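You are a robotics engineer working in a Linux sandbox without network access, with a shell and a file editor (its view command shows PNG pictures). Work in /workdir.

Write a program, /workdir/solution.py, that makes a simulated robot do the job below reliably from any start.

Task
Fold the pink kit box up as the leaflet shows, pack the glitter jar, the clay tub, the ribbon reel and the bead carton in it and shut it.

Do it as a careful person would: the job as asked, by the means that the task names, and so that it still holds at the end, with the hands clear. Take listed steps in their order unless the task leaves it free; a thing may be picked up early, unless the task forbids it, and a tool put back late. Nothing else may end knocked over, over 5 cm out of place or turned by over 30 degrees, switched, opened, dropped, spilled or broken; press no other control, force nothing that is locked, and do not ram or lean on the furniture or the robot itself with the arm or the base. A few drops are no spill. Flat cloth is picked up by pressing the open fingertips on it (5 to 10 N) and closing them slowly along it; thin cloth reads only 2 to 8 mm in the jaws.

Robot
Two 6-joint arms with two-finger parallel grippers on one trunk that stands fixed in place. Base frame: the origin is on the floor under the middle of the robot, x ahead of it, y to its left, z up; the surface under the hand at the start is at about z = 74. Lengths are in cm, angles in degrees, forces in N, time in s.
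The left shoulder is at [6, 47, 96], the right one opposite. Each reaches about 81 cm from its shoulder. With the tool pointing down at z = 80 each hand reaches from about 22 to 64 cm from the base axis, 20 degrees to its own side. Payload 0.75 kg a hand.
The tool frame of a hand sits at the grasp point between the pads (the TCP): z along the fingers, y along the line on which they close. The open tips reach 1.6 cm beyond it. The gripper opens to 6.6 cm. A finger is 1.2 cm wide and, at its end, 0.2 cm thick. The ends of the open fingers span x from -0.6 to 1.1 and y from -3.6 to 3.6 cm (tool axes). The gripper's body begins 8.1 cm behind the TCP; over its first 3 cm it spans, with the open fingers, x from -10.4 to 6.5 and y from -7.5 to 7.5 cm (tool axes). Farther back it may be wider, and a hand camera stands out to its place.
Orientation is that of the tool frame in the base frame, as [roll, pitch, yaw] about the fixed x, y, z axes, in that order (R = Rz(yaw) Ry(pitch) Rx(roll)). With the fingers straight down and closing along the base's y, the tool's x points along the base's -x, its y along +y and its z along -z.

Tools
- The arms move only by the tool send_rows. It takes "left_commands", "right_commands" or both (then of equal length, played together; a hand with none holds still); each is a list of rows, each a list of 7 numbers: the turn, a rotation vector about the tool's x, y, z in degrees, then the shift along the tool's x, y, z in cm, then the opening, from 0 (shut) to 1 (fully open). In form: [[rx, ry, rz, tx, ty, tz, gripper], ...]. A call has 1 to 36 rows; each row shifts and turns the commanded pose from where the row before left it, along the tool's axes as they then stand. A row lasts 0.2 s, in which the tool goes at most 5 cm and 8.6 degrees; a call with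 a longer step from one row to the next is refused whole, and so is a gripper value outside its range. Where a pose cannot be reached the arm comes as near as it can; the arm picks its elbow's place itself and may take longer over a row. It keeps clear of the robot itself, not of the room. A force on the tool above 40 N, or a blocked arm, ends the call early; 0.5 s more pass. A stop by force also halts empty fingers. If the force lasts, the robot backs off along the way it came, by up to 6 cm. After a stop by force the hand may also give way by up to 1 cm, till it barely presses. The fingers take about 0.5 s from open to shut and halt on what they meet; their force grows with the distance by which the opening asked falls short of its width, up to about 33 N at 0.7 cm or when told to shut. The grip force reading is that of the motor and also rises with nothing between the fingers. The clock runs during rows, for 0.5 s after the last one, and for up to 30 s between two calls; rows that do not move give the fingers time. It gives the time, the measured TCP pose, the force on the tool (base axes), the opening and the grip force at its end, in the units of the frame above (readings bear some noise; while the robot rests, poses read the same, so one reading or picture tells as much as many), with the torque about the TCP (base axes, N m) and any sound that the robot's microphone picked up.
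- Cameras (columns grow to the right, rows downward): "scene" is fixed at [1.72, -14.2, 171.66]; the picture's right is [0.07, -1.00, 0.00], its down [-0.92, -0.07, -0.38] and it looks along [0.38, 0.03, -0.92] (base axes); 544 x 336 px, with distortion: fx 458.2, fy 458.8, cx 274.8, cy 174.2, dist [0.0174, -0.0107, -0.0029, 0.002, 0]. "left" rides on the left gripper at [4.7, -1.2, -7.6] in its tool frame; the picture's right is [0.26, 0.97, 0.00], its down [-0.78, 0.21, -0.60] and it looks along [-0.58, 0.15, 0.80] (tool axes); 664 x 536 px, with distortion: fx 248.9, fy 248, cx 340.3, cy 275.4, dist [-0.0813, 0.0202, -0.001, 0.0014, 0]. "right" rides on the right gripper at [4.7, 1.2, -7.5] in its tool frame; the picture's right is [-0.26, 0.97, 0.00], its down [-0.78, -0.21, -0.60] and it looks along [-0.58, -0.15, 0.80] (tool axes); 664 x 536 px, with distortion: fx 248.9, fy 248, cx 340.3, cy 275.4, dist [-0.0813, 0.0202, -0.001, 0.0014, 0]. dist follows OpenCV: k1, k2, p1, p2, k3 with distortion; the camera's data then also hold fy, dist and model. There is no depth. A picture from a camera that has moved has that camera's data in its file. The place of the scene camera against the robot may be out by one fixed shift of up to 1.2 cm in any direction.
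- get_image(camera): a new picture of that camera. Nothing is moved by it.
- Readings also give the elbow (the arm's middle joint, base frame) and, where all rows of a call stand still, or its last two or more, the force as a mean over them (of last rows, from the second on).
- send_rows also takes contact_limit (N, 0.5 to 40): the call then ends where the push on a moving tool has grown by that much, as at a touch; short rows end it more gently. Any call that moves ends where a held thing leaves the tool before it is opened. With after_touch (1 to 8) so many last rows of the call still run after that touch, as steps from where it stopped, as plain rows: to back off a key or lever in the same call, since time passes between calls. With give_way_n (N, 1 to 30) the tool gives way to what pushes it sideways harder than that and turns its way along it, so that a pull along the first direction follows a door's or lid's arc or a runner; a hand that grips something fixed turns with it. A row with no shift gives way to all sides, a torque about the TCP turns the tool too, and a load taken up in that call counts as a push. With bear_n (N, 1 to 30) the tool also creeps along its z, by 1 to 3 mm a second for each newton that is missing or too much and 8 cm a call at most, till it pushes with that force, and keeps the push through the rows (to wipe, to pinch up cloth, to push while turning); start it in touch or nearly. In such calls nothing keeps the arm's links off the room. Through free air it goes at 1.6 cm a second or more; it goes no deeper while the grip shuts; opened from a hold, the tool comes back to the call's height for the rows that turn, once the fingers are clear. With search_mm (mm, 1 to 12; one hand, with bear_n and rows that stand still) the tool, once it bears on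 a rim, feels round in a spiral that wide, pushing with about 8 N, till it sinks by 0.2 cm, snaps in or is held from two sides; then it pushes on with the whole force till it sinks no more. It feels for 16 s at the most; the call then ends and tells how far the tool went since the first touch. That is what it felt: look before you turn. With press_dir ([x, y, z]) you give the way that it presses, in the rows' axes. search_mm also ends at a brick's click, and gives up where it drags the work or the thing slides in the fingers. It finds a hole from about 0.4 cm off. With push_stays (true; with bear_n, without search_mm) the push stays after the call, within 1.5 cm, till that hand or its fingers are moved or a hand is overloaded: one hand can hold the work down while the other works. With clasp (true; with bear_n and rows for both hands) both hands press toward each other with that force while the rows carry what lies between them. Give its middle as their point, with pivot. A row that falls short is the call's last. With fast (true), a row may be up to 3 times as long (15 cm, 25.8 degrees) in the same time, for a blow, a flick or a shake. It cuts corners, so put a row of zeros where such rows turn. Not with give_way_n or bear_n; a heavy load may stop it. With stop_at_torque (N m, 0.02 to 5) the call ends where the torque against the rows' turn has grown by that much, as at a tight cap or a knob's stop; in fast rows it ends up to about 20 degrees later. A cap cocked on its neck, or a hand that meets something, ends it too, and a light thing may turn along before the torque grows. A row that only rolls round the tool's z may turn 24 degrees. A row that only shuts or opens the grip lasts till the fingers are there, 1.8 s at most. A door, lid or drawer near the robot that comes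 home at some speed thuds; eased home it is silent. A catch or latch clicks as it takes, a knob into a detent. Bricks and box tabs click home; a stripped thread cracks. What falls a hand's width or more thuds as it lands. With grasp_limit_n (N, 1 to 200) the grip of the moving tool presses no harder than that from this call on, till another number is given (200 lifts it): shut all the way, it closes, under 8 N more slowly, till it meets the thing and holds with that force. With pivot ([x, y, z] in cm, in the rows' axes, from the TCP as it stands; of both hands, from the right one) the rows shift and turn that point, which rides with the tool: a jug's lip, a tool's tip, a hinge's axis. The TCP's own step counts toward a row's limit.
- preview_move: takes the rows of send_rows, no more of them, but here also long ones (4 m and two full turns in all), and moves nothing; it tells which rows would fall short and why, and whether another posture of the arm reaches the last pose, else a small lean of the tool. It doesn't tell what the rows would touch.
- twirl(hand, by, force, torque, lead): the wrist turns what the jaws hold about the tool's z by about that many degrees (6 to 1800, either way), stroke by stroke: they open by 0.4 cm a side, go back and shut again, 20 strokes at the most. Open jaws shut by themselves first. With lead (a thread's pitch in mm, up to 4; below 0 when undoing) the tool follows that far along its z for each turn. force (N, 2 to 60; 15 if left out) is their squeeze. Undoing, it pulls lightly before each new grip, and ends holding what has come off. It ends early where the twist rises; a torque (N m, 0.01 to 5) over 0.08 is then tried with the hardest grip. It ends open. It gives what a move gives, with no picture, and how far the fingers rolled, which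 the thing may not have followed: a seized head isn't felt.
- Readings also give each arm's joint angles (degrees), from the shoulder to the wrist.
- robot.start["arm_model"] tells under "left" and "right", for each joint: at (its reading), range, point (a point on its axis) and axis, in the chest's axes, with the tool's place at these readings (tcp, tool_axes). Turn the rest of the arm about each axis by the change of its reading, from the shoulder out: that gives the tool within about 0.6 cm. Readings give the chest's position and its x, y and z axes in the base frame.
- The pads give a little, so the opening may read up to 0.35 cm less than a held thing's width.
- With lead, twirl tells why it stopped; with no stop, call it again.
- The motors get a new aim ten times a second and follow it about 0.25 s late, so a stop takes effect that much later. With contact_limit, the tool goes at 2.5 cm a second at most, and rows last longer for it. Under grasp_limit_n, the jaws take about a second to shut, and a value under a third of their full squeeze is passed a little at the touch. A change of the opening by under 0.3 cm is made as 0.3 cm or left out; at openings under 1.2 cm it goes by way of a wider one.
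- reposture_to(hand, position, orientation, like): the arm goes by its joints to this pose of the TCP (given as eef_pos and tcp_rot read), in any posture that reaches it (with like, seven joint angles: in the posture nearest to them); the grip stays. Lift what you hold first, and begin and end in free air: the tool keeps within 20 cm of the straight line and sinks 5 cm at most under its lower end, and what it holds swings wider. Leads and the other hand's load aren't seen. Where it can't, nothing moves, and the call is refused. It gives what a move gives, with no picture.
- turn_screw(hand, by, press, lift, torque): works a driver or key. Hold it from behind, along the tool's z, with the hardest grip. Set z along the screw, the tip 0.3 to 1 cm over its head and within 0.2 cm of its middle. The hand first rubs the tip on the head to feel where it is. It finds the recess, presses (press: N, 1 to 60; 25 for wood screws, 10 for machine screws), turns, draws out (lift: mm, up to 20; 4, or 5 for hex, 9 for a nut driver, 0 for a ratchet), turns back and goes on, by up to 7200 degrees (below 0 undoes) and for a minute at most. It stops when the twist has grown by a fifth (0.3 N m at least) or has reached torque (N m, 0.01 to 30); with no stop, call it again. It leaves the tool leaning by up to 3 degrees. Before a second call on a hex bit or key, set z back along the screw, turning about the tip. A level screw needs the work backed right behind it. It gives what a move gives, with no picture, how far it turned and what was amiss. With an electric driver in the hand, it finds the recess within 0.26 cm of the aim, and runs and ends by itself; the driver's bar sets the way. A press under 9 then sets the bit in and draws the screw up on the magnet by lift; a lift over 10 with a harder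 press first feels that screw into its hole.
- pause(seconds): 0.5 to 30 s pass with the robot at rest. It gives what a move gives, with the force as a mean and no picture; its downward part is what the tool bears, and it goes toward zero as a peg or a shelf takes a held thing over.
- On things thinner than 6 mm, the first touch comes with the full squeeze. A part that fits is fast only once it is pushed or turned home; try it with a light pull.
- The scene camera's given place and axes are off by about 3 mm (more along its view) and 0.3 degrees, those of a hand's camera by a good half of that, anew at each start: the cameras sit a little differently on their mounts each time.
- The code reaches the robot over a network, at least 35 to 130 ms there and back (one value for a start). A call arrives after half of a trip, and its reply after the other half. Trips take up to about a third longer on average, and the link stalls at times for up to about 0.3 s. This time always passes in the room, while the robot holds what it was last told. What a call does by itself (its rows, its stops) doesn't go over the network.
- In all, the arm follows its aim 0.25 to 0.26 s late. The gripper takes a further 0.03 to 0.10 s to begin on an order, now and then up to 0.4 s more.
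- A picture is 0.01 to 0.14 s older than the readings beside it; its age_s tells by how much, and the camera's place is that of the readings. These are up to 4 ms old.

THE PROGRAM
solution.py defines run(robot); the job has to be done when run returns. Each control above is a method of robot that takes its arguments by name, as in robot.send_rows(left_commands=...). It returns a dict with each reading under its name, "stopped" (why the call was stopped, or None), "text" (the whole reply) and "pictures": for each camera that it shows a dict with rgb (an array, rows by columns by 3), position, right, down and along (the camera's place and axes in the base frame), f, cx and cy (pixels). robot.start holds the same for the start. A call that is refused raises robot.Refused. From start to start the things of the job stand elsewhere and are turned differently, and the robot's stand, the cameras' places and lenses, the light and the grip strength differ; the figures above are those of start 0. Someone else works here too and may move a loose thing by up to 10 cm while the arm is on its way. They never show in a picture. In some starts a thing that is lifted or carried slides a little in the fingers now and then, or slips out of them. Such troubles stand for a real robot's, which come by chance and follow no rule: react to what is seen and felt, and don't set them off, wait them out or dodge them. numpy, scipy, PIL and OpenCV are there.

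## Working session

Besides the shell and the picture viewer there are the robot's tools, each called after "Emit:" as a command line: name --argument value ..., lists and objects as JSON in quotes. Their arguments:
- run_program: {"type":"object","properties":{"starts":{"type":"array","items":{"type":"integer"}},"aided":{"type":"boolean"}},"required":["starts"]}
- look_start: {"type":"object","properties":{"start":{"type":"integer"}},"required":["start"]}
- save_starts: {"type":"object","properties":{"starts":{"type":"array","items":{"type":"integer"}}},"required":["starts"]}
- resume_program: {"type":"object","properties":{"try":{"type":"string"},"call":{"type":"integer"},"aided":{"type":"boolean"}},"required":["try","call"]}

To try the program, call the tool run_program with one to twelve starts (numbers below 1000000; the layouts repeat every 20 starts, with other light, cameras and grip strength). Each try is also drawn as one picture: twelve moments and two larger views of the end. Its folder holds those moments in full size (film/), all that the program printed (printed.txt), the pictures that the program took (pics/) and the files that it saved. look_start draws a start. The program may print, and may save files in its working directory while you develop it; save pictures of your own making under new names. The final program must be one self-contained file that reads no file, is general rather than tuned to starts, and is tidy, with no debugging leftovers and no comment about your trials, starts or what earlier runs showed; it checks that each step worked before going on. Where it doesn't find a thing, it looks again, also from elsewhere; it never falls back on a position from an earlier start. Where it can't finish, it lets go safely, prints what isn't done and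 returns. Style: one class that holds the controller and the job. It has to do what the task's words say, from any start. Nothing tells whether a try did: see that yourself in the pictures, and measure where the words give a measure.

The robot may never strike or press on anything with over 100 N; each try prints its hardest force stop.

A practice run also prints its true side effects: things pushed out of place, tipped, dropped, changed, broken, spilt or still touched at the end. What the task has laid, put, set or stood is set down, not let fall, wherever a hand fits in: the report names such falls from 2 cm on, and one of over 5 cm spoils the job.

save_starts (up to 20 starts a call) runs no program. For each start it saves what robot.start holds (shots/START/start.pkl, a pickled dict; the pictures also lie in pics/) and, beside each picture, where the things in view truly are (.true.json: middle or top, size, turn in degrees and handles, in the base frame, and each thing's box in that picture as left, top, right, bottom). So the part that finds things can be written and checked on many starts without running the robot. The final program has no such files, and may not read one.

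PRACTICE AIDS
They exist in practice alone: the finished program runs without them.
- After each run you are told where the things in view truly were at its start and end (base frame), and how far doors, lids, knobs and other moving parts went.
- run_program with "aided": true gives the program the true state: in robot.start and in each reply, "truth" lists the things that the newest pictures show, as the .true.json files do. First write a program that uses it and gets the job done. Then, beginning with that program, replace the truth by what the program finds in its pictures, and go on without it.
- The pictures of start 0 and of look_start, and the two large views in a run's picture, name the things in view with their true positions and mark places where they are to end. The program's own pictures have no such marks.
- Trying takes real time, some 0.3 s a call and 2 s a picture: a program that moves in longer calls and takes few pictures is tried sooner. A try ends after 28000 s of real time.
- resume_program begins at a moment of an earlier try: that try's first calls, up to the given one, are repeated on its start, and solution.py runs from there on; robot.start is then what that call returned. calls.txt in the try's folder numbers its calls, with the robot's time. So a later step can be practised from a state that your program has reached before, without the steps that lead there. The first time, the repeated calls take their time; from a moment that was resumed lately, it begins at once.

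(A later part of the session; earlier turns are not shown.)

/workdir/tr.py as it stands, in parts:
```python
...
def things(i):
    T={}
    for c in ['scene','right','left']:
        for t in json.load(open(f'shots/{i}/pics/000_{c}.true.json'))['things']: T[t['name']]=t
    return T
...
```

```bash
cd /workdir; ls; cat mk; cat src/ctl.py; cat src/dev.py; cat e.py
```

```text
__pycache__
e.py
e1.py
e2.py
geo.py
kin.py
lg
lib0.py
mk
mont.py
pics
runs
sh
shots
solution.py
src
start0
t1.py
t2.py
t3.py
tr.py
v
#!/bin/bash
cd /workdir; cat src/ctl.py src/dev.py ${1:-e.py} > solution.py; python3 -m py_compile solution.py
import cv2
import numpy as np

HANDS = ("left", "right")
JOINTS = [0, 1, 3, 4, 5, 6]
TABLE = 74.0
TIP = 1.6            # finger ends beyond the TCP
SPAN = 6.6           # full opening
STIFFNESS = np.array([0.9, 5.2, 4.4, 0.25, 0.85, 0.2])   # N m per degree
UP = np.array([0.0, 0.0, 1.0])


def vec(*values):
    return np.array(values, float)


def unit(v):
    v = np.asarray(v, float)
    return v / np.linalg.norm(v)


def turn(v):
    """Rotation matrix of a rotation vector in degrees."""
    return cv2.Rodrigues(np.radians(np.asarray(v, float)))[0]


def turn_of(matrix):
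    """Rotation vector, in degrees, of a rotation matrix."""
    skew = vec(matrix[2, 1] - matrix[1, 2], matrix[0, 2] - matrix[2, 0], matrix[1, 0] - matrix[0, 1]) / 2
    sine, cosine = np.linalg.norm(skew), (np.trace(matrix) - 1) / 2
    if sine < 1e-4:
        return np.degrees(skew if cosine > 0 else cv2.Rodrigues(matrix)[0].ravel())
    return np.degrees(np.arctan2(sine, cosine)) * skew / sine


def from_rpy(angles):
    return turn([0, 0, angles[2]]) @ turn([0, angles[1], 0]) @ turn([angles[0], 0, 0])


def nearest_rotation(matrix):
    u, _, v = np.linalg.svd(matrix)
    return u @ v


def tool_axes(along, closing):
    z = unit(along)
    y = unit(np.asarray(closing, float) - z * np.dot(closing, z))
    return np.c_[np.cross(y, z), y, z]


DOWN = tool_axes([0, 0, -1], [0, 1, 0])


class Unfinished(Exception):
    """A step of the job could not be done."""


class Job:
    def __init__(self, robot):
        self.robot = robot
        self.reading = robot.start
        self.model, self.command, self.aim, self.grip = {}, {}, {}, {}
        self.offset, self.lag, self.lean, self.push = {}, {}, {}, {}
        chest = np.array(robot.start["chest position"], float)
        for hand in HANDS:
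            m = robot.start["arm_model"][hand]
            self.model[hand] = dict(
                at=np.array(m["at"])[JOINTS], range=np.array(m["range"])[JOINTS],
                point=np.array(m["point"])[JOINTS] + chest, axis=[unit(m["axis"][j]) for j in JOINTS],
                tcp=np.array(m["tcp"]) + chest, axes=nearest_rotation(np.array(m["tool_axes"]).T))
            self.offset[hand] = np.zeros(6)
            self.lag[hand] = np.array([[-0.1, -1.0, -0.45, -0.25, -0.3, -0.2], [0.1, 0.4, 0.5, 0.25, 0.3, 0.2]])
            self.lean[hand] = np.zeros(6)
            self.push[hand] = np.zeros(3)
            self.grip[hand] = min(SPAN, self.reading[hand + "_width"])
            self.command[hand] = self.read_pose(hand)
            self.aim[hand] = self.pose(hand)

    # ---------------------------------------------------------------- kinematics

    def forward(self, hand, q, jacobian=False):
        m = self.model[hand]
        rot, shift, axes, points = np.eye(3), np.zeros(3), [], []
        for axis, point, angle in zip(m["axis"], m["point"], q - m["at"]):
            axes.append(rot @ axis)
            points.append(rot @ point + shift)
            step = turn(axis * angle)
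            shift = shift + rot @ (point - step @ point)
            rot = rot @ step
        pos = rot @ m["tcp"] + shift
        if not jacobian:
            return pos, rot @ m["axes"]
        axes = np.array(axes)
        return pos, rot @ m["axes"], np.r_[np.radians(np.cross(axes, pos - np.array(points)).T), axes.T]

    def inverse(self, hand, pos, rot, q):
        """Joint angles near q for a TCP pose, and how far they miss it."""
        for _ in range(40):
            p, r, jac = self.forward(hand, q, True)
            miss = np.r_[pos - p, turn_of(rot @ r.T)]
            if abs(miss).max() < 1e-3:
                break
            step = np.linalg.solve(jac.T @ jac + 1e-5 * np.eye(6), jac.T @ miss)
            q = q + step * min(1.0, 15 / abs(step).max())
        return q, abs(miss).max()

    def read_pose(self, hand):
        return np.array(self.reading[hand + "_eef_pos"], float), from_rpy(self.reading[hand + "_tcp_rot"])

    def joints(self, hand):
        """Motor angles, refined by the finer reading of the pose."""
        return self.inverse(hand, *self.read_pose(hand), np.array(self.reading[hand + "_joint angles"], float)[JOINTS])[0]

    def pose(self, hand):
        """Where the TCP truly is."""
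        return self.forward(hand, self.joints(hand) + self.offset[hand])

    def force(self, hand):
        return np.array(self.reading[hand + "_contact_force"], float)

    def width(self, hand):
        return self.reading[hand + "_width"]

    # ---------------------------------------------------------------- motion

    def interpolate(self, hand, stops, step, swing):
        """Poses, row by row, through stops given as (position, axes, opening, push)."""
        (p0, r0), g0, f0 = self.aim[hand], self.grip[hand], self.push[hand]
        track = []
        for stop in stops:
            p1, r1, g1, f1 = (list(stop) + [None] * 3)[:4]
            p1 = p0 if p1 is None else np.asarray(p1, float)
            r1 = r0 if r1 is None else r1
            g1 = g0 if g1 is None else g1
            f1 = np.zeros(3) if f1 is None else np.asarray(f1, float)
            spin = turn_of(r0.T @ r1)
            count = int(max(1, np.ceil(np.linalg.norm(p1 - p0) / step - 1e-6), np.ceil(np.linalg.norm(spin) / swing - 1e-6)))
            for s in np.arange(1, count + 1) / count:
                track.append((p0 + s * (p1 - p0), r0 @ turn(s * spin), g0 + s * (g1 - g0), f0 + s * (f1 - f0)))
            p0, r0, g0, f0 = p1, r1, g1, f1
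        return track

    def rows_for(self, hand, track):
        """Rows that make the true tool follow a track despite joint offsets and friction."""
        last = self.joints(hand) + self.offset[hand]
        lean, lag, (p0, r0) = self.lean[hand], self.lag[hand], self.command[hand]
        limits, rows, states = self.model[hand]["range"], [], []
        for pos, rot, opening, push in track:
            q, miss = self.inverse(hand, pos, rot, last)
            motor = q - self.offset[hand]
            if miss > 0.05 or (motor < limits[:, 0] + 1).any() or (motor > limits[:, 1] - 1).any():
                raise Unfinished(f"the {hand} hand cannot reach {np.round(pos, 1)} {np.round(motor)}")
            lean = np.clip(lean + (q - last) / 0.12, -1, 1)
            last = q
            motor = motor + lag.mean(0) + lean * (lag[1] - lag[0]) / 2
            if push.any():
                jac = self.forward(hand, q, True)[2]
                lever = np.degrees(jac[:3]) + np.cross(jac[3:].T, TIP * rot[:, 2]).T
                motor = motor + lever.T @ push / 100 / STIFFNESS
            p1, r1 = self.forward(hand, motor)
            spin = turn_of(r0.T @ r1)
            count = int(max(1, np.ceil(np.linalg.norm(p1 - p0) / 4.9), np.ceil(np.linalg.norm(spin) / 8.5)))
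            for k in range(count):
                shift = (r0 @ turn(spin * k / count)).T @ (p1 - p0) / count
                rows.append([float(x) for x in (*spin / count, *shift, np.clip(opening / SPAN, 0, 1))])
                states.append(((p0 + (p1 - p0) * (k + 1) / count, r0 @ turn(spin * (k + 1) / count)),
                               (pos, rot), opening, push, lean, motor))
            p0, r0 = p1, r1
        return rows, states

    def play(self, paths, step=3.0, swing=7.0, free=True, **options):
        """Run paths of one hand or both; False if the robot stopped on the way."""
        plans = {h: self.rows_for(h, self.interpolate(h, stops, step, swing)) for h, stops in paths.items()}
        length = max(len(rows) for rows, _ in plans.values())
        before = {h: self.joints(h) for h in plans}
        for rows, states in plans.values():
            while len(rows) < length:
                rows.append([0.0] * 6 + rows[-1][6:])
                states.append(states[-1])
        for first in range(0, length, 36):
            self.reading = self.robot.send_rows(
                **{h + "_commands": rows[first:first + 36] for h, (rows, _) in plans.items()}, **options)
            short = "out of reach" in self.reading["text"] or "fell short" in self.reading["text"]
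            for h, (_, states) in plans.items():
                self.command[h], self.aim[h], self.grip[h], self.push[h], self.lean[h], _ = states[min(first + 36, length) - 1]
            self.note_move(plans)
            if self.reading["stopped"] or short:
                for h in plans:
                    self.command[h], self.aim[h], self.push[h] = self.read_pose(h), self.pose(h), np.zeros(3)
                return False
        if free:
            for h, (_, states) in plans.items():
                now = self.joints(h)
                for j in np.flatnonzero((abs(self.lean[h]) == 1) & (abs(now - before[h]) > 0.1)):
                    side = int(self.lean[h][j] > 0)
                    change = states[-1][5][j] - now[j] - self.lag[h][side, j]
                    self.lag[h][side, j] += 0.8 * change
                    self.lag[h][1 - side, j] += 0.4 * change
        return True

    def move(self, hand, pos=None, rot=None, opening=None, push=None, **options):
        return self.play({hand: [(pos, rot, opening, push)]}, **options)

    def settle(self, hand, within=0.1):
        """Repeat the last aim till the tool is there."""
        for _ in range(3):
            if np.linalg.norm(self.pose(hand)[0] - self.aim[hand][0]) < within:
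                return
            self.move(hand)

    def note_move(self, plans):
        pass

import pickle, os
np.set_printoptions(precision=2,suppress=True,linewidth=200)
LOG=open('log.txt','w',buffering=1)
def say(*a): print(*a,file=LOG)
SHORT={'left side':'LS','right side':'RS','left front ear':'LFE','right front ear':'RFE','left back ear':'LBE','right back ear':'RBE','front wall':'FW','wall top':'WT','inner wall':'IW','back wall':'BW','lid':'LID','left lid wing':'LW','right lid wing':'RW','lid flap':'FL'}
class Dev(Job):
    def __init__(s,robot):
        s.T={}; s.shots=[]; s.moves=[]; s.n=0; s.quiet=False
        super().__init__(robot); s.see(robot.start)
    def see(s,r):
        s.fresh=set()
        for t in r.get('truth',[]):
            n=t['name'].replace('pink kit box ',''); s.T[n]=t; s.fresh.add(n)
    def angles(s):
        b=s.T.get('pink kit box',{})
        return ' '.join(f"{SHORT[n]}={t['now']:.0f}"+('' if n in s.fresh else '?') for n,t in s.T.items() if 'now' in t and abs(t['now'])>0.5)+f" | box {b.get('centre')} yaw {(b.get('yaw',0)+360)%360-180} tilt {b.get('tilt')}"
    def note_move(s,plans):
        s.n+=1; L=s.reading; s.see(L)
        extra=[l for l in L['text'].split('\n') if not l.startswith(('left_','right_','chest','clock','left joints','right joints','stops so'))]
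        for h in plans:
            p,R=s.pose(h); a=s.aim[h]
            s.moves.append((h,s.command[h],s.aim[h],s.push[h],{k:v for k,v in L.items() if k not in('pictures','truth')}))
            say(f'#{s.n} t={L["clock"]}',h[0],'at',p,'err',p-a[0],np.round(turn_of(R@a[1].T),1),'F',L[h+'_contact_force'],'w',L[h+'_width'],L[h+'_finger_force'],extra or '')
        if L.get('truth') and not s.quiet: say('      ',s.angles())
    def pic(s,cam,tag=''):
        s.n+=1; r=s.robot.get_image(camera=cam); s.see(r); p=r['pictures'][cam]
        cv2.imwrite(f'p_{tag}_{cam}.png',p['rgb'][:,:,::-1])
        s.shots.append((tag,cam,p,{k:v for k,v in s.reading.items() if k not in('pictures','text','truth')},r.get('truth')))
        say(f'#{s.n} PIC',cam,tag,s.angles()); return p
    def true_box(s):
        b=s.T['pink kit box']; return vec(*b['centre'][:2],74.),turn([0,0,b['yaw']+180])
    def save(s):
        pickle.dump(s.shots,open('shots.pkl','wb')); pickle.dump((s.robot.start['arm_model'],s.moves),open('moves.pkl','wb'))
    def cal4(s):
        s.offset={'right':vec(0.39,0.18,-0.43,-1.18,0.49,0.86),'left':vec(-0.22,-0.7,0.46,1.26,-0.36,-0.7)}
        for h in HANDS: s.aim[h]=s.pose(h)
def run(robot):
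    c=Dev(robot)
    try: exp(c)
    finally: c.save()
def exp(c):
    c.cal4(); c.move('left',[30,25,95],DOWN); c.move('right',[25,-48,100],DOWN); c.pic('scene','s')
    o,B=c.true_box(); W=lambda *p:o+B@vec(*p)
    # left pins
    R=tool_axes([.2,-.5,-.85],[1,.4,0]); R=tool_axes(R[:,2],np.cross(R[:,2],UP)*-1)
    tip=W(-1,5,.3)
    c.move('left',tip-R[:,2]*TIP+[0,0,4],R,3.0); c.move('left',tip-R[:,2]*TIP+[0,0,1.0],step=1)
    c.move('left',tip-R[:,2]*TIP+[0,0,.2],push=[0,0,-14],step=.3,free=False)
    h='right'; y=-4
    R=B@turn([0,7,0])@tool_axes([0,0,-1],[-1,0,0])
    def at(x,z): return W(x,y,z)+R@vec(0,3.3,-TIP)
    for N in (4,8,12):
        o,B=c.true_box()
        c.move(h,at(14,4),R,6.6); c.move(h,at(13.7,.5),step=1); c.move(h,at(13.5,0.03),push=[0,0,-1],step=.2,free=False)
        c.move(h,at(13.16,0.03),push=B@[-N,0,0],step=.1,free=False)
        for lo,hi in ((0,10),(10,25),(25,45)):
            st=[]
            for th in np.radians(np.arange(lo+5,hi+1,5)):
                st.append((at(8.65+4.5*np.cos(th),.1+4.5*np.sin(th)),None,None,B@vec(-N*np.cos(th),0,-N*np.sin(th)+2)))
            c.play({h:st},free=False)
        c.pic('left',f'n{N}')
        ok=c.T['left side']['now']>30
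        c.move(h,at(14.5,3.5),free=False); say('TRIAL',N,c.angles())
        if ok: break
    if not ok: return
    for top in (60,90,110,130,150,170):
        o,B=c.true_box(); a0=c.T['left side']['now']
        def arc(a):
            t=np.radians(a)
            return at(8.65+4.5*np.cos(t)+.15*np.sin(t),.15+4.5*np.sin(t)-1.0) if a<=90 else at(8.65+3.5*np.cos(t)+.15*np.sin(t),.15+3.5*np.sin(t)-.15*np.cos(t))
        c.move(h,arc(min(a0-12,80))+B@[.5,0,0],step=1)
        c.play({h:[(arc(a),) for a in np.arange(a0-12,top,6)]+[(arc(top),)]},free=False); c.move(h,free=False)
        a1=c.T['left side']['now']; c.pic('left',f't{top}')
        c.play({h:[(arc(a),) for a in np.arange(top,max(20,top*.45-10),-10)]},free=False); c.move(h,free=False)
        say('TRIAL',top,a1,c.angles())
    c.reading=c.robot.pause(seconds=20); c.note_move({h:0})
```

View /workdir/start0/pics/000_scene.png

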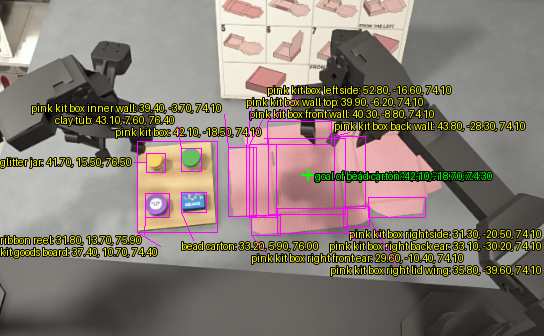

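```bash
cd /workdir; cat runs/008_start4/solution.py | sed -n '/^def exp/,$p;/^def pinch/,/^def exp/p' | head -120; cat lg sh; ls runs; ls runs/009_start4; cat runs/009_start4/printed.txt | head -50
```

```text
def pinch(c,h,edge,out,L,lim,amax,press=12,a0=-3,swing=3,inset=6.0,flip=1,tag=''):
    # edge: box xy of the edge point, out: outward direction, L: flap length
    o,B=c.true_box(); u=B@vec(*out,0); ax=np.cross(u,UP); e=o+B@vec(*edge,0)
    base=e-u*inset; d=inset-L
    def at(z,ang,w):
        R=turn(ax*ang)@tool_axes(-UP,u*flip)
        return base+UP*z+R@vec(0,flip*w/2,-TIP),R,w
    P=[0,0,-press]
    c.move(h,*at(3,a0,6.6)); c.move(h,*at(.8,a0,6.6),step=1)
    c.move(h,*at(.3,a0,6.6),push=P,free=False,step=.3)
    c.move(h,*at(.3,a0,inset)[:2],3.5,push=P,free=False,grasp_limit_n=lim,step=.1)
    w0=c.width(h); res=[]
    for lo,hi in zip([0]+amax[:-1],amax):
        st=[]
        for th in np.arange(lo+swing,hi+.1,swing):
            x,z=d+L*np.cos(np.radians(th)),L*np.sin(np.radians(th))
            st.append((*at(.3,np.degrees(np.arctan2(z-.3,x)),np.hypot(x,z))[:2],3.5,P))
        c.play({h:st},free=False,swing=8)
        res.append((c.angles().split('|')[0],c.width(h),c.reading[h+'_finger_force']))
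    p,R=c.aim[h]
    c.move(h,p+UP*0.0,R,6.6,push=P,free=False); c.move(h,p+UP*4)
    say('TRIAL',tag,lim,press,swing,'w0',w0,res,'after',c.angles())
def exp(c):
def exp(c):
    c.cal4(); c.move('left',[30,25,95],DOWN); c.move('right',[25,-48,100],DOWN); c.pic('scene','s')
    for lim in (1,2,4,8):
        pinch(c,'right',(13.16,-2),(1,0),4.5,lim,[15,30,45],swing=5,flip=-1,tag='side')
    for lim in (1,2,4):
        pinch(c,'right',(10.8,-12.53),(0,-1),5.15,lim,[15,30,45],swing=5,flip=-1,inset=6.2,tag='ear')
    c.pic('right','e')
#!/bin/bash
d=$(ls -d /workdir/runs/${1}* | tail -1)
python3 - "$d" "${2:-0}" "${3:-100000}" <<'P'
import sys,re
L=open(sys.argv[1]+'/log.txt').read().split('\n'); out=[]
for l in L:
    if l.startswith('    ') and out: out[-1]+=' ||'+l.strip()
    else: out.append(l)
n=0
for l in out:
    m=re.match(r'#(\d+)',l)
    if m: n=int(m.group(1))
    if int(sys.argv[2])<=n<=int(sys.argv[3]): print(re.sub(r'\[ ','[',re.sub(r' +',' ',l)).replace(', ',' ')[:260])
P
#!/usr/bin/env python3
import sys,glob,os
sys.path.insert(0,'/workdir')
from mont import mont
# sh RUN cols scale tags...
d=sorted(glob.glob(f'/workdir/runs/{sys.argv[1]}*'))[-1]
fs=sorted(glob.glob(d+'/p_*.png'),key=os.path.getmtime)
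if sys.argv[4:]: fs=[f for t in sys.argv[4:] for f in sorted(glob.glob(f'{d}/p_{t}*.png'),key=os.path.getmtime)]
import cv2
ims=[]
for f in fs:
    im=cv2.imread(f)
    if 'scene' not in f: im=im[::-1,::-1].copy()
    cv2.putText(im,f.split('/')[-1][2:-4],(5,24),0,.8,(0,255,255),2); ims.append(im)
mont(ims,'/workdir/v/a.png',int(sys.argv[2]),float(sys.argv[3]))
002_start0
003_start4
004_start15
004_start2
004_start4
005_start4
006_start4
007_start4
008_start4
009_start4
calls.txt
film
film.png
log.txt
moves.pkl
p_n12_left.png
p_n4_left.png
p_n8_left.png
p_s_scene.png
pics
printed.txt
shots.pkl
solution.py
```

```bash
cd /workdir; ./lg 008 0 75 | cut -c1-230; python3 -c "
import tr,json
T=tr.things(4)
for k,v in T.items(): print(k,v)
"
```

```text
#1 t=1.6 l at [29.98 24.78 95.23] err [-0.02 -0.22 0.23] [-0.5 -0.2 -0.3] F [4.5 -4.1 -0.2] w 6.61 0.1 ||| box [35.5 -13.9 74.1] yaw 0.0 tilt 0
#2 t=5.0 r at [24.88 -47.82 100.07] err [-0.12 0.18 0.07] [1.2 -0.6 -0.2] F [2.2 -0.3 2.3] w 6.61 0.0 ||| box [35.5 -13.9 74.1] yaw 0.0 tilt 0
#3 PIC scene s | box [35.5 -13.9 74.1] yaw 0.0 tilt 0
#4 t=8.7 r at [45.76 -15.74 78.29] err [-0.28 0.16 -0.13] [-0.4 0.2 0.1] F [-3.4 -3.3 1.5] w 6.61 0.0 ||| box [35.5 -13.9 74.1] yaw 0.0 tilt 0
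#5 t=9.8 r at [45.92 -15.63 76.11] err [-0.12 0.27 -0.12] [-0.2 -0.2 0.8] F [-0.8 -0.2 1.3] w 6.61 0.0 ||| box [35.5 -13.9 74.1] yaw 0.0 tilt 0
#6 t=10.8 r at [45.92 -15.67 75.74] err [-0.12 0.23 0.01] [-0.3 -0.1 0.3] F [-2.1 -2.0 17.1] w 6.52 0.1 ||| box [35.5 -13.9 74.1] yaw 0.0 tilt 0
#7 t=12.5 r at [45.87 -15.72 75.77] err [0.13 0.18 0.03] [0. -0.5 0.4] F [2.6 1.6 5.7] w 5.66 5.6 ||| box [35.5 -13.9 74.1] yaw 0.0 tilt 0
#8 t=14.2 r at [45.04 -15.79 76.16] err [-0.34 0.11 -0.15] [0. 0.8 -0.4] F [-1.1 1.2 11.4] w 4.23 1.1 ||LS=1 | box [35.5 -13.9 74.1] yaw 0.0 tilt 0
#9 t=15.4 r at [44.41 -15.85 76.38] err [-0.46 0.05 -0.42] [0.3 1.5 -1.2] F [3.2 2.6 7.2] w 3.44 0.1 ||LS=1 | box [35.6 -13.9 74.1] yaw 0.0 tilt 0
#10 t=16.6 r at [43.91 -15.94 76.63] err [-0.32 -0.04 -0.51] [1. 1.5 -1.8] F [5.8 4.4 4.0] w 3.42 0.1 ||LS=1 | box [35.5 -13.9 74.1] yaw 0.0 tilt 0
#11 t=17.4 r at [44.47 -16.06 77.44] err [0.24 -0.16 0.29] [1.4 0.6 -1.7] F [4.7 1.1 8.4] w 6.47 0.1 ||LS=1 | box [34.9 -14.0 74.1] yaw 0.0 tilt 0
#12 t=18.4 r at [44.15 -15.82 80.98] err [-0.08 0.08 -0.17] [-0.5 -0. 0.1] F [1.0 -0.4 -4.3] w 6.61 0.1 ||LS=1 | box [34.6 -14.1 74.2] yaw 0.0 tilt 0
TRIAL side 1 12 5 w0 5.66 [('LS=1 ' 4.23 1.1) ('LS=1 ' 3.44 0.1) ('LS=1 ' 3.42 0.1)] after LS=1 | box [34.6 -14.1 74.2] yaw 0.0 tilt 0
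#13 t=20.1 r at [45.15 -15.54 78.78] err [0.01 0.56 0.36] [0.4 -0.8 0.5] F [-5.3 -3.5 0.7] w 6.61 0.0 ||LS=1 | box [34.6 -14.1 74.2] yaw 0.0 tilt 0
#14 t=21.3 r at [45.15 -15.95 76.19] err [0.01 0.15 -0.04] [0. 0.1 0.2] F [-0.6 0.1 1.4] w 6.61 0.1 ||LS=1 | box [34.6 -14.1 74.2] yaw 0.0 tilt 0
#15 t=22.4 r at [45.12 -16.09 75.73] err [-0.01 0.01 0. ] [0. -0.1 0.1] F [-3.9 -2.3 17.5] w 6.55 0.0 ||LS=1 | box [34.6 -14.1 74.2] yaw 0.0 tilt 0
#16 t=23.6 r at [45.08 -16.13 75.75] err [0.25 -0.03 0.01] [0.1 -0.3 -0.3] F [4.6 4.4 7.5] w 5.6 8.9 ||LS=1 | box [34.7 -14.1 74.1] yaw 0.0 tilt 0
#17 t=25.3 r at [44.33 -16.21 76.18] err [-0.15 -0.11 -0.14] [0.2 0.7 -0.7] F [0.8 0.1 9.7] w 4.23 0.3 ||| box [34.6 -14.1 74.1] yaw 0.0 tilt 0
#18 t=26.5 r at [43.77 -16.25 76.37] err [-0.2 -0.15 -0.43] [0.6 1.5 -1.7] F [3.8 3.6 5.3] w 3.33 0.0 ||| box [34.7 -14.1 74.1] yaw 0.0 tilt 0
#19 t=28.2 r at [43.17 -16.38 76.7 ] err [-0.16 -0.28 -0.44] [1. 1.3 -2. ] F [5.1 2.6 2.2] w 3.56 0.1 ||| box [34.5 -14.2 74.1] yaw 0.0 tilt 0
#20 t=29.5 r at [43.65 -16.48 77.44] err [0.32 -0.38 0.29] [1.5 0.5 -2.3] F [4.2 1.6 8.4] w 6.47 0.1 ||| box [33.9 -14.2 74.1] yaw -1.0 tilt 0
#21 t=30.4 r at [43.43 -16.11 80.99] err [0.1 -0.01 -0.16] [-0.1 0.1 0.2] F [0.7 -0.8 -3.0] w 6.55 0.1 ||| box [33.6 -14.3 74.2] yaw 0.0 tilt 0
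TRIAL side 2 12 5 w0 5.6 [(' ' 4.23 0.3) (' ' 3.33 0.0) (' ' 3.56 0.1)] after | box [33.6 -14.3 74.2] yaw 0.0 tilt 0
#22 t=32.0 r at [44.35 -16.29 78.63] err [0.21 0.01 0.21] [0. -0.5 -0.2] F [-5.0 -3.9 1.0] w 6.55 0.1 ||| box [33.6 -14.3 74.2] yaw 0.0 tilt 0
#23 t=33.2 r at [44.2 -16.15 76.23] err [0.06 0.15 0. ] [0.3 0.2 -0.3] F [1.0 -0.4 2.0] w 6.55 0.1 ||| box [33.6 -14.3 74.2] yaw 0.0 tilt 0
#24 t=34.2 r at [44.07 -16.43 75.74] err [-0.07 -0.13 0.01] [-0.3 -0.3 0.2] F [-2.0 -0.9 16.2] w 6.52 0.0 ||| box [33.6 -14.3 74.2] yaw 0.0 tilt 0
#25 t=35.4 r at [44.09 -16.46 75.76] err [0.25 -0.16 0.02] [-0. -0.3 0.1] F [6.7 5.7 6.0] w 5.82 8.2 ||| box [33.8 -14.3 74.1] yaw -1.0 tilt 0
#26 t=37.4 r at [43.08 -16.64 76.19] err [-0.39 -0.34 -0.13] [-0. 0.9 -0.7] F [0.2 0.2 1.7] w 3.81 0.1 ||LS=1 | box [33.6 -14.3 74.2] yaw -1.0 tilt 0
#27 t=38.6 r at [42.63 -16.78 76.41] err [-0.33 -0.48 -0.39] [0.5 1.5 -1.4] F [5.2 4.8 3.8] w 3.47 0.1 ||LS=1 | box [33.6 -14.4 74.1] yaw -1.0 tilt 0
#28 t=39.8 r at [42.13 -16.84 76.67] err [-0.2 -0.54 -0.47] [1.1 1.5 -2. ] F [4.9 4.7 3.3] w 3.44 0.1 ||LS=1 | box [33.5 -14.4 74.1] yaw -1.0 tilt 0
#29 t=40.6 r at [42.43 -16.86 77.46] err [0.1 -0.56 0.31] [1.1 0.9 -2.1] F [-1.4 -5.1 5.5] w 6.55 0.0 ||LS=1 | box [32.7 -14.4 74.1] yaw -1.0 tilt 0
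#30 t=41.6 r at [42.68 -16.45 81.31] err [0.35 -0.15 0.17] [-0. -0.2 -0.2] F [-0.2 0.1 -3.4] w 6.61 0.0 ||LS=1 | box [32.6 -14.4 74.2] yaw -1.0 tilt 0
TRIAL side 4 12 5 w0 5.82 [('LS=1 ' 3.81 0.1) ('LS=1 ' 3.47 0.1) ('LS=1 ' 3.44 0.1)] after LS=1 | box [32.6 -14.4 74.2] yaw -1.0 tilt 0
#31 t=43.2 r at [43.14 -16.87 78.48] err [0.04 -0.29 0.05] [-0.3 -0.3 -0.3] F [-4.3 -2.9 2.1] w 6.61 0.0 ||LS=1 | box [32.6 -14.4 74.2] yaw -1.0 tilt 0
#32 t=44.4 r at [43.32 -16.45 76.38] err [0.22 0.13 0.15] [0.4 -0.2 -0.4] F [-1.6 -1.8 2.0] w 6.61 0.2 ||LS=1 | box [32.6 -14.4 74.2] yaw -1.0 tilt 0
#33 t=45.3 r at [43.16 -16.58 75.74] err [0.06 0. 0.01] [-0.3 -0.2 -0. ] F [-1.7 -0.3 17.9] w 6.55 0.1 ||LS=1 | box [32.6 -14.4 74.2] yaw -1.0 tilt 0
#34 t=46.5 r at [43.08 -16.66 75.74] err [0.28 -0.08 0. ] [0.3 -0.3 -0. ] F [6.7 5.5 6.8] w 5.71 6.4 ||LS=1 | box [32.8 -14.4 74.1] yaw -1.0 tilt 0
#35 t=48.0 r at [42.19 -16.8 76.19] err [-0.25 -0.22 -0.13] [0.3 0.7 -0.7] F [1.3 1.3 9.4] w 4.4 0.0 ||| box [32.6 -14.5 74.1] yaw -2.0 tilt 0
#36 t=49.3 r at [41.58 -16.82 76.4 ] err [-0.35 -0.25 -0.4 ] [0.5 1.6 -1.6] F [4.5 4.4 3.4] w 3.47 0.0 ||| box [32.7 -14.5 74.1] yaw -2.0 tilt 0
#37 t=50.5 r at [40.98 -16.9 76.66] err [-0.31 -0.35 -0.49] [1.2 1.7 -1.9] F [4.5 3.7 5.0] w 3.44 0.1 ||| box [32.6 -14.5 74.1] yaw -2.0 tilt 0
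#38 t=51.3 r at [41.56 -16.99 77.44] err [0.27 -0.44 0.3 ] [1.3 0.7 -2.1] F [-1.7 -3.4 7.8] w 6.52 0.0 ||| box [32.0 -14.5 74.1] yaw -2.0 tilt 0
#39 t=52.3 r at [41.51 -16.36 80.9 ] err [0.21 0.2 -0.25] [-0.3 -0.1 -0.2] F [-0.4 -0.9 -4.2] w 6.61 0.1 ||| box [31.8 -14.6 74.2] yaw -2.0 tilt 0
TRIAL side 8 12 5 w0 5.71 [(' ' 4.4 0.0) (' ' 3.47 0.0) (' ' 3.44 0.1)] after | box [31.8 -14.6 74.2] yaw -2.0 tilt 0
#40 t=55.7 r at [41.88 -24.6 78.41] err [-0.37 0.08 -0.01] [-0. 0.4 0.5] F [-0.3 1.1 2.3] w 6.61 0.0 ||| box [31.8 -14.6 74.2] yaw -2.0 tilt 0
#41 t=56.8 r at [42.27 -24.63 76.3 ] err [0.01 0.06 0.07] [0.3 -0.4 0. ] F [0.0 0.3 1.9] w 6.61 0.0 ||| box [31.8 -14.6 74.2] yaw -2.0 tilt 0
#42 t=57.8 r at [42.06 -24.81 75.73] err [-0.2 -0.13 0. ] [-0.2 0.1 0.1] F [0.2 0.5 18.4] w 6.61 0.1 ||| box [31.8 -14.6 74.2] yaw -2.0 tilt 0
#43 t=58.9 r at [42.09 -24.84 75.73] err [-0.17 -0.36 -0.01] [-0.2 0.4 -0.3] F [-1.4 -2.5 17.7] w 5.8 6.9 ||| box [31.9 -14.8 74.2] yaw -2.0 tilt 0
#44 t=60.4 r at [42.1 -24.47 76.33] err [-0.17 -0.4 -0.07] [0.7 0.9 -0.5] F [-4.8 -5.9 19.1] w 5.74 2.0 ||LBE=14 | box [31.9 -14.8 74.2] yaw -2.0 tilt 0
#45 t=62.0 r at [42.12 -24.06 76.81] err [-0.17 -0.56 -0.13] [0.8 1. -1.5] F [-5.9 -7.6 21.5] w 5.4 8.9 ||LBE=27 | box [31.9 -14.7 74.2] yaw -2.0 tilt 0
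#46 t=63.2 r at [42.18 -23.6 77.09] err [-0.14 -0.81 -0.23] [1.5 1.7 -2.8] F [-7.1 -9.8 23.5] w 5.12 8.6 ||LBE=38 | box [31.9 -14.7 74.2] yaw -2.0 tilt 0
#47 t=65.1 r at [42.32 -23.92 77.52] err [0. -1.13 0.19] [0.5 2. -2.5] F [0.5 1.1 6.8] w 6.5 0.2 ||LBE=15 | box [32.0 -14.5 74.2] yaw -2.0 tilt 0
#48 t=66.0 r at [42.38 -23. 81.31] err [0.06 -0.21 -0.01] [0.1 0.2 0. ] F [0.4 0.1 -3.9] w 6.61 0.1 ||LBE=15 | box [32.0 -14.4 74.2] yaw -2.0 tilt 0
TRIAL ear 1 12 5 w0 5.8 [('LBE=14 ' 5.74 2.0) ('LBE=27 ' 5.4 8.9) ('LBE=38 ' 5.12 8.6)] after LBE=15 | box [32.0 -14.4 74.2] yaw -2.0 tilt 0
#49 t=67.8 r at [42.35 -24.64 78.5 ] err [-0.11 -0.16 0.07] [-0.2 0.1 0.1] F [4.1 2.8 -3.6] w 6.61 0.1 ||LBE=15 | box [32.0 -14.4 74.2] yaw -2.0 tilt 0
#50 t=69.0 r at [42.31 -24.56 75.99] err [-0.15 -0.08 -0.24] [0. 0.3 -0.3] F [-0.4 -0.1 2.0] w 6.61 0.1 ||LBE=15 | box [32.0 -14.4 74.2] yaw -2.0 tilt 0
#51 t=70.0 r at [42.23 -24.61 75.74] err [-0.23 -0.13 0.01] [-0.3 0.7 -0.2] F [-5.4 -3.0 19.4] w 6.61 0.0 ||LBE=15 | box [32.0 -14.5 74.2] yaw -2.0 tilt 0
#52 t=71.0 r at [42.26 -24.69 75.72] err [-0.2 -0.41 -0.02] [-0.4 0.8 -0.4] F [-6.2 -4.3 22.9] w 6.41 3.7 ||LBE=15 | box [32.1 -14.6 74.2] yaw -2.0 tilt 0
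#53 t=72.2 r at [42.25 -24.04 76.35] err [-0.22 -0.17 -0.05] [0.6 1. -0.4] F [-5.3 -5.0 19.9] w 5.8 12.5 ||LBE=24 | box [32.1 -14.6 74.2] yaw -2.0 tilt 0
#54 t=74.1 r at [42.33 -23.69 76.83] err [-0.17 -0.39 -0.11] [0.5 1.1 -1.7] F [-2.5 -4.5 17.9] w 5.35 7.8 ||LBE=38 | box [32.1 -14.5 74.2] yaw -2.0 tilt 0
#55 t=75.4 r at [42.35 -23.35 77.07] err [-0.17 -0.76 -0.26] [1.1 1.4 -2.9] F [-6.4 -10.1 20.6] w 4.87 8.4 ||LBE=48 | box [32.1 -14.5 74.2] yaw -2.0 tilt 0
#56 t=77.7 r at [42.52 -23.4 77.42] err [-0.01 -0.81 0.09] [1. 1.7 -2.3] F [-3.0 -7.2 24.6] w 6.24 0.1 ||LBE=22 | box [32.2 -14.3 74.2] yaw -2.0 tilt 0
#57 t=78.7 r at [42.47 -22.6 80.84] err [-0.05 -0.01 -0.48] [-0.3 0.4 -0.3] F [-0.1 0.0 -3.5] w 6.55 0.1 ||LBE=22 | box [32.2 -14.2 74.2] yaw -1.0 tilt 0
TRIAL ear 2 12 5 w0 6.41 [('LBE=24 ' 5.8 12.5) ('LBE=38 ' 5.35 7.8) ('LBE=48 ' 4.87 8.4)] after LBE=22 | box [32.2 -14.2 74.2] yaw -1.0 tilt 0
#58 t=80.5 r at [42.98 -24.09 78.86] err [0.15 0.01 0.43] [0.1 -0.3 0. ] F [4.7 3.3 -2.4] w 6.55 0.2 ||LBE=22 | box [32.2 -14.2 74.2] yaw -1.0 tilt 0
#59 t=81.7 r at [42.76 -24.2 76.16] err [-0.06 -0.1 -0.07] [-0. 0. 0.] F [0.4 0.1 1.6] w 6.55 0.1 ||LBE=22 | box [32.2 -14.2 74.2] yaw -1.0 tilt 0
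#60 t=82.7 r at [42.62 -24.3 75.73] err [-0.21 -0.2 0. ] [-0.3 0.3 -0.1] F [-1.6 -0.1 16.9] w 6.55 0.0 ||LBE=22 | box [32.2 -14.2 74.2] yaw -1.0 tilt 0
#61 t=83.6 r at [42.66 -24.38 75.73] err [-0.18 -0.48 -0.01] [-0.4 0.3 -0.2] F [-4.3 -3.1 18.6] w 6.36 3.3 ||LBE=22 | box [32.3 -14.3 74.2] yaw -2.0 tilt 0
#62 t=84.8 r at [42.64 -23.67 76.31] err [-0.2 -0.18 -0.09] [0.9 0.7 -0.6] F [-2.5 -3.0 15.1] w 5.57 3.0 ||LBE=27 | box [32.3 -14.3 74.2] yaw -2.0 tilt 0
#63 t=86.5 r at [42.62 -23.28 76.75] err [-0.23 -0.36 -0.19] [0.9 0.9 -1.4] F [-5.1 -5.5 18.0] w 5.12 7.0 ||LBE=40 | box [32.2 -14.2 74.2] yaw -2.0 tilt 0
#64 t=87.8 r at [42.62 -22.89 77.01] err [-0.24 -0.68 -0.32] [1.4 1.6 -2.9] F [-5.3 -8.2 21.5] w 4.76 11.8 ||LBE=52 | box [32.3 -14.2 74.2] yaw -2.0 tilt 0
#65 t=89.4 r at [42.86 -23.09 77.45] err [-0. -0.88 0.13] [1.2 1.6 -2.6] F [-3.6 -8.2 24.5] w 6.3 0.0 ||LBE=24 | box [32.4 -13.9 74.2] yaw -1.0 tilt 0
#66 t=90.4 r at [42.78 -22.29 81.34] err [-0.08 -0.08 0.01] [0.2 0.1 -0. ] F [2.1 1.8 -2.2] w 6.61 0.0 ||LBE=24 | box [32.4 -13.7 74.2] yaw -1.0 tilt 0
TRIAL ear 4 12 5 w0 6.36 [('LBE=27 ' 5.57 3.0) ('LBE=40 ' 5.12 7.0) ('LBE=52 ' 4.76 11.8)] after LBE=24 | box [32.4 -13.7 74.2] yaw -1.0 tilt 0
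#67 PIC right e LBE=24 | box [32.4 -13.7 74.2] yaw -1.0 tilt 0

pink kit box {'name': 'pink kit box', 'centre': [35.5, -13.9, 74.1], 'size': [17.3, 15.3, 0.3], 'yaw': -180.0, 'tilt': 0, 'foot_top_z': [74.0, 74.3], 'box': [23, -11, 196, 190]}
glitter jar {'name': 'glitter jar', 'centre': [39.1, 19.3, 76.5], 'size': [3.4, 3.4, 3.3], 'yaw': -94.0, 'tilt': 0, 'foot_top_z': [74.9, 78.2], 'box': [343, 186, 366, 216]}
pink kit box inside {'name': 'pink kit box inside', 'top': [35.5, -14.1, 74.3], 'size': [14.6, 11.6], 'yaw': -180.0}
clay tub {'name': 'clay tub', 'centre': [38.5, 11.3, 76.4], 'size': [4.4, 4.4, 3.1], 'yaw': -94.0, 'tilt': 0, 'foot_top_z': [74.9, 78.0], 'box': [285, 165, 318, 201]}
ribbon reel {'name': 'ribbon reel', 'centre': [29.1, 20.0, 75.9], 'size': [4.7, 4.7, 2.1], 'yaw': -94.0, 'tilt': 0, 'foot_top_z': [74.9, 77.0], 'box': [363, 109, 401, 151]}
bead carton {'name': 'bead carton', 'centre': [28.5, 12.1, 76.0], 'size': [5.0, 3.6, 2.2], 'yaw': -94.0, 'tilt': 0, 'foot_top_z': [74.9, 77.1], 'box': [299, 82, 347, 130]}
kit goods board {'name': 'kit goods board', 'centre': [33.8, 15.7, 74.4], 'size': [17.0, 20.0, 0.9], 'yaw': -94.0, 'tilt': 0, 'foot_top_z': [74.0, 74.9], 'box': [268, 47, 430, 233]}
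pink kit box right side {'name': 'pink kit box right side', 'centre': [24.6, -14.0, 74.1], 'moves': 'turns', 'axis': [-0.01, 1.0, 0.0], 'pivot': [26.8, -13.9, 74.1], 'now': 0.0, 'shut_open': [90.0, 0.0], 'box': [26, -11, 180, 46]}
pink kit box right front ear {'name': 'pink kit box right front ear', 'centre': [24.5, -3.8, 74.1], 'handles': [[24.9, -1.5, 74.1]], 'moves': 'turns', 'axis': [1.0, 0.01, 0.0], 'pivot': [24.5, -6.6, 74.1], 'now': -0.0, 'shut_open': [90.0, 0.0], 'box': [171, -3, 229, 60]}
pink kit box front wall {'name': 'pink kit box front wall', 'centre': [35.4, -4.0, 74.1], 'moves': 'turns', 'axis': [1.0, 0.01, 0.0], 'pivot': [35.4, -6.2, 74.1], 'now': -0.0, 'shut_open': [90.0, 0.0], 'box': [174, 46, 224, 195]}
pink kit box inner wall {'name': 'pink kit box inner wall', 'centre': [35.4, 1.2, 74.1], 'handles': [[35.4, 2.6, 74.1]], 'moves': 'turns', 'axis': [1.0, 0.01, 0.0], 'pivot': [35.4, -1.0, 74.1], 'now': 0.0, 'shut_open': [90.0, 0.0], 'box': [219, 61, 260, 195]}
pink kit box wall top {'name': 'pink kit box wall top', 'centre': [35.4, -1.4, 74.1], 'moves': 'turns', 'axis': [1.0, 0.01, 0.0], 'pivot': [35.4, -1.7, 74.1], 'now': -0.0, 'shut_open': [90.0, 0.0], 'box': [213, 61, 226, 193]}
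pink kit box right back ear {'name': 'pink kit box right back ear', 'centre': [24.6, -23.8, 74.1], 'handles': [[25.1, -25.7, 74.1]], 'moves': 'turns', 'axis': [-1.0, -0.01, 0.0], 'pivot': [24.5, -21.3, 74.1], 'now': 0.0, 'shut_open': [90.0, 0.0]}
pink kit box back wall {'name': 'pink kit box back wall', 'centre': [35.5, -23.8, 74.1], 'moves': 'turns', 'axis': [-1.0, -0.01, 0.0], 'pivot': [35.5, -21.5, 74.1], 'now': -0.0, 'shut_open': [90.0, 0.0], 'box': [-25, -20, 89, 163]}
pink kit box left side {'name': 'pink kit box left side', 'centre': [46.4, -13.8, 74.1], 'moves': 'turns', 'axis': [0.01, -1.0, 0.0], 'pivot': [44.1, -13.8, 74.1], 'now': 0.0, 'shut_open': [90.0, 0.0], 'box': [90, 160, 189, 202]}
pink kit box left front ear {'name': 'pink kit box left front ear', 'centre': [46.3, -3.6, 74.1], 'handles': [[45.4, -1.4, 74.1]], 'moves': 'turns', 'axis': [1.0, 0.01, 0.0], 'pivot': [46.4, -6.5, 74.1], 'now': -0.0, 'shut_open': [90.0, 0.0], 'box': [187, 186, 223, 198]}
```

```bash
cd /workdir; ./sh 009 2 1 n4 n12
```

```text
(no output)
```

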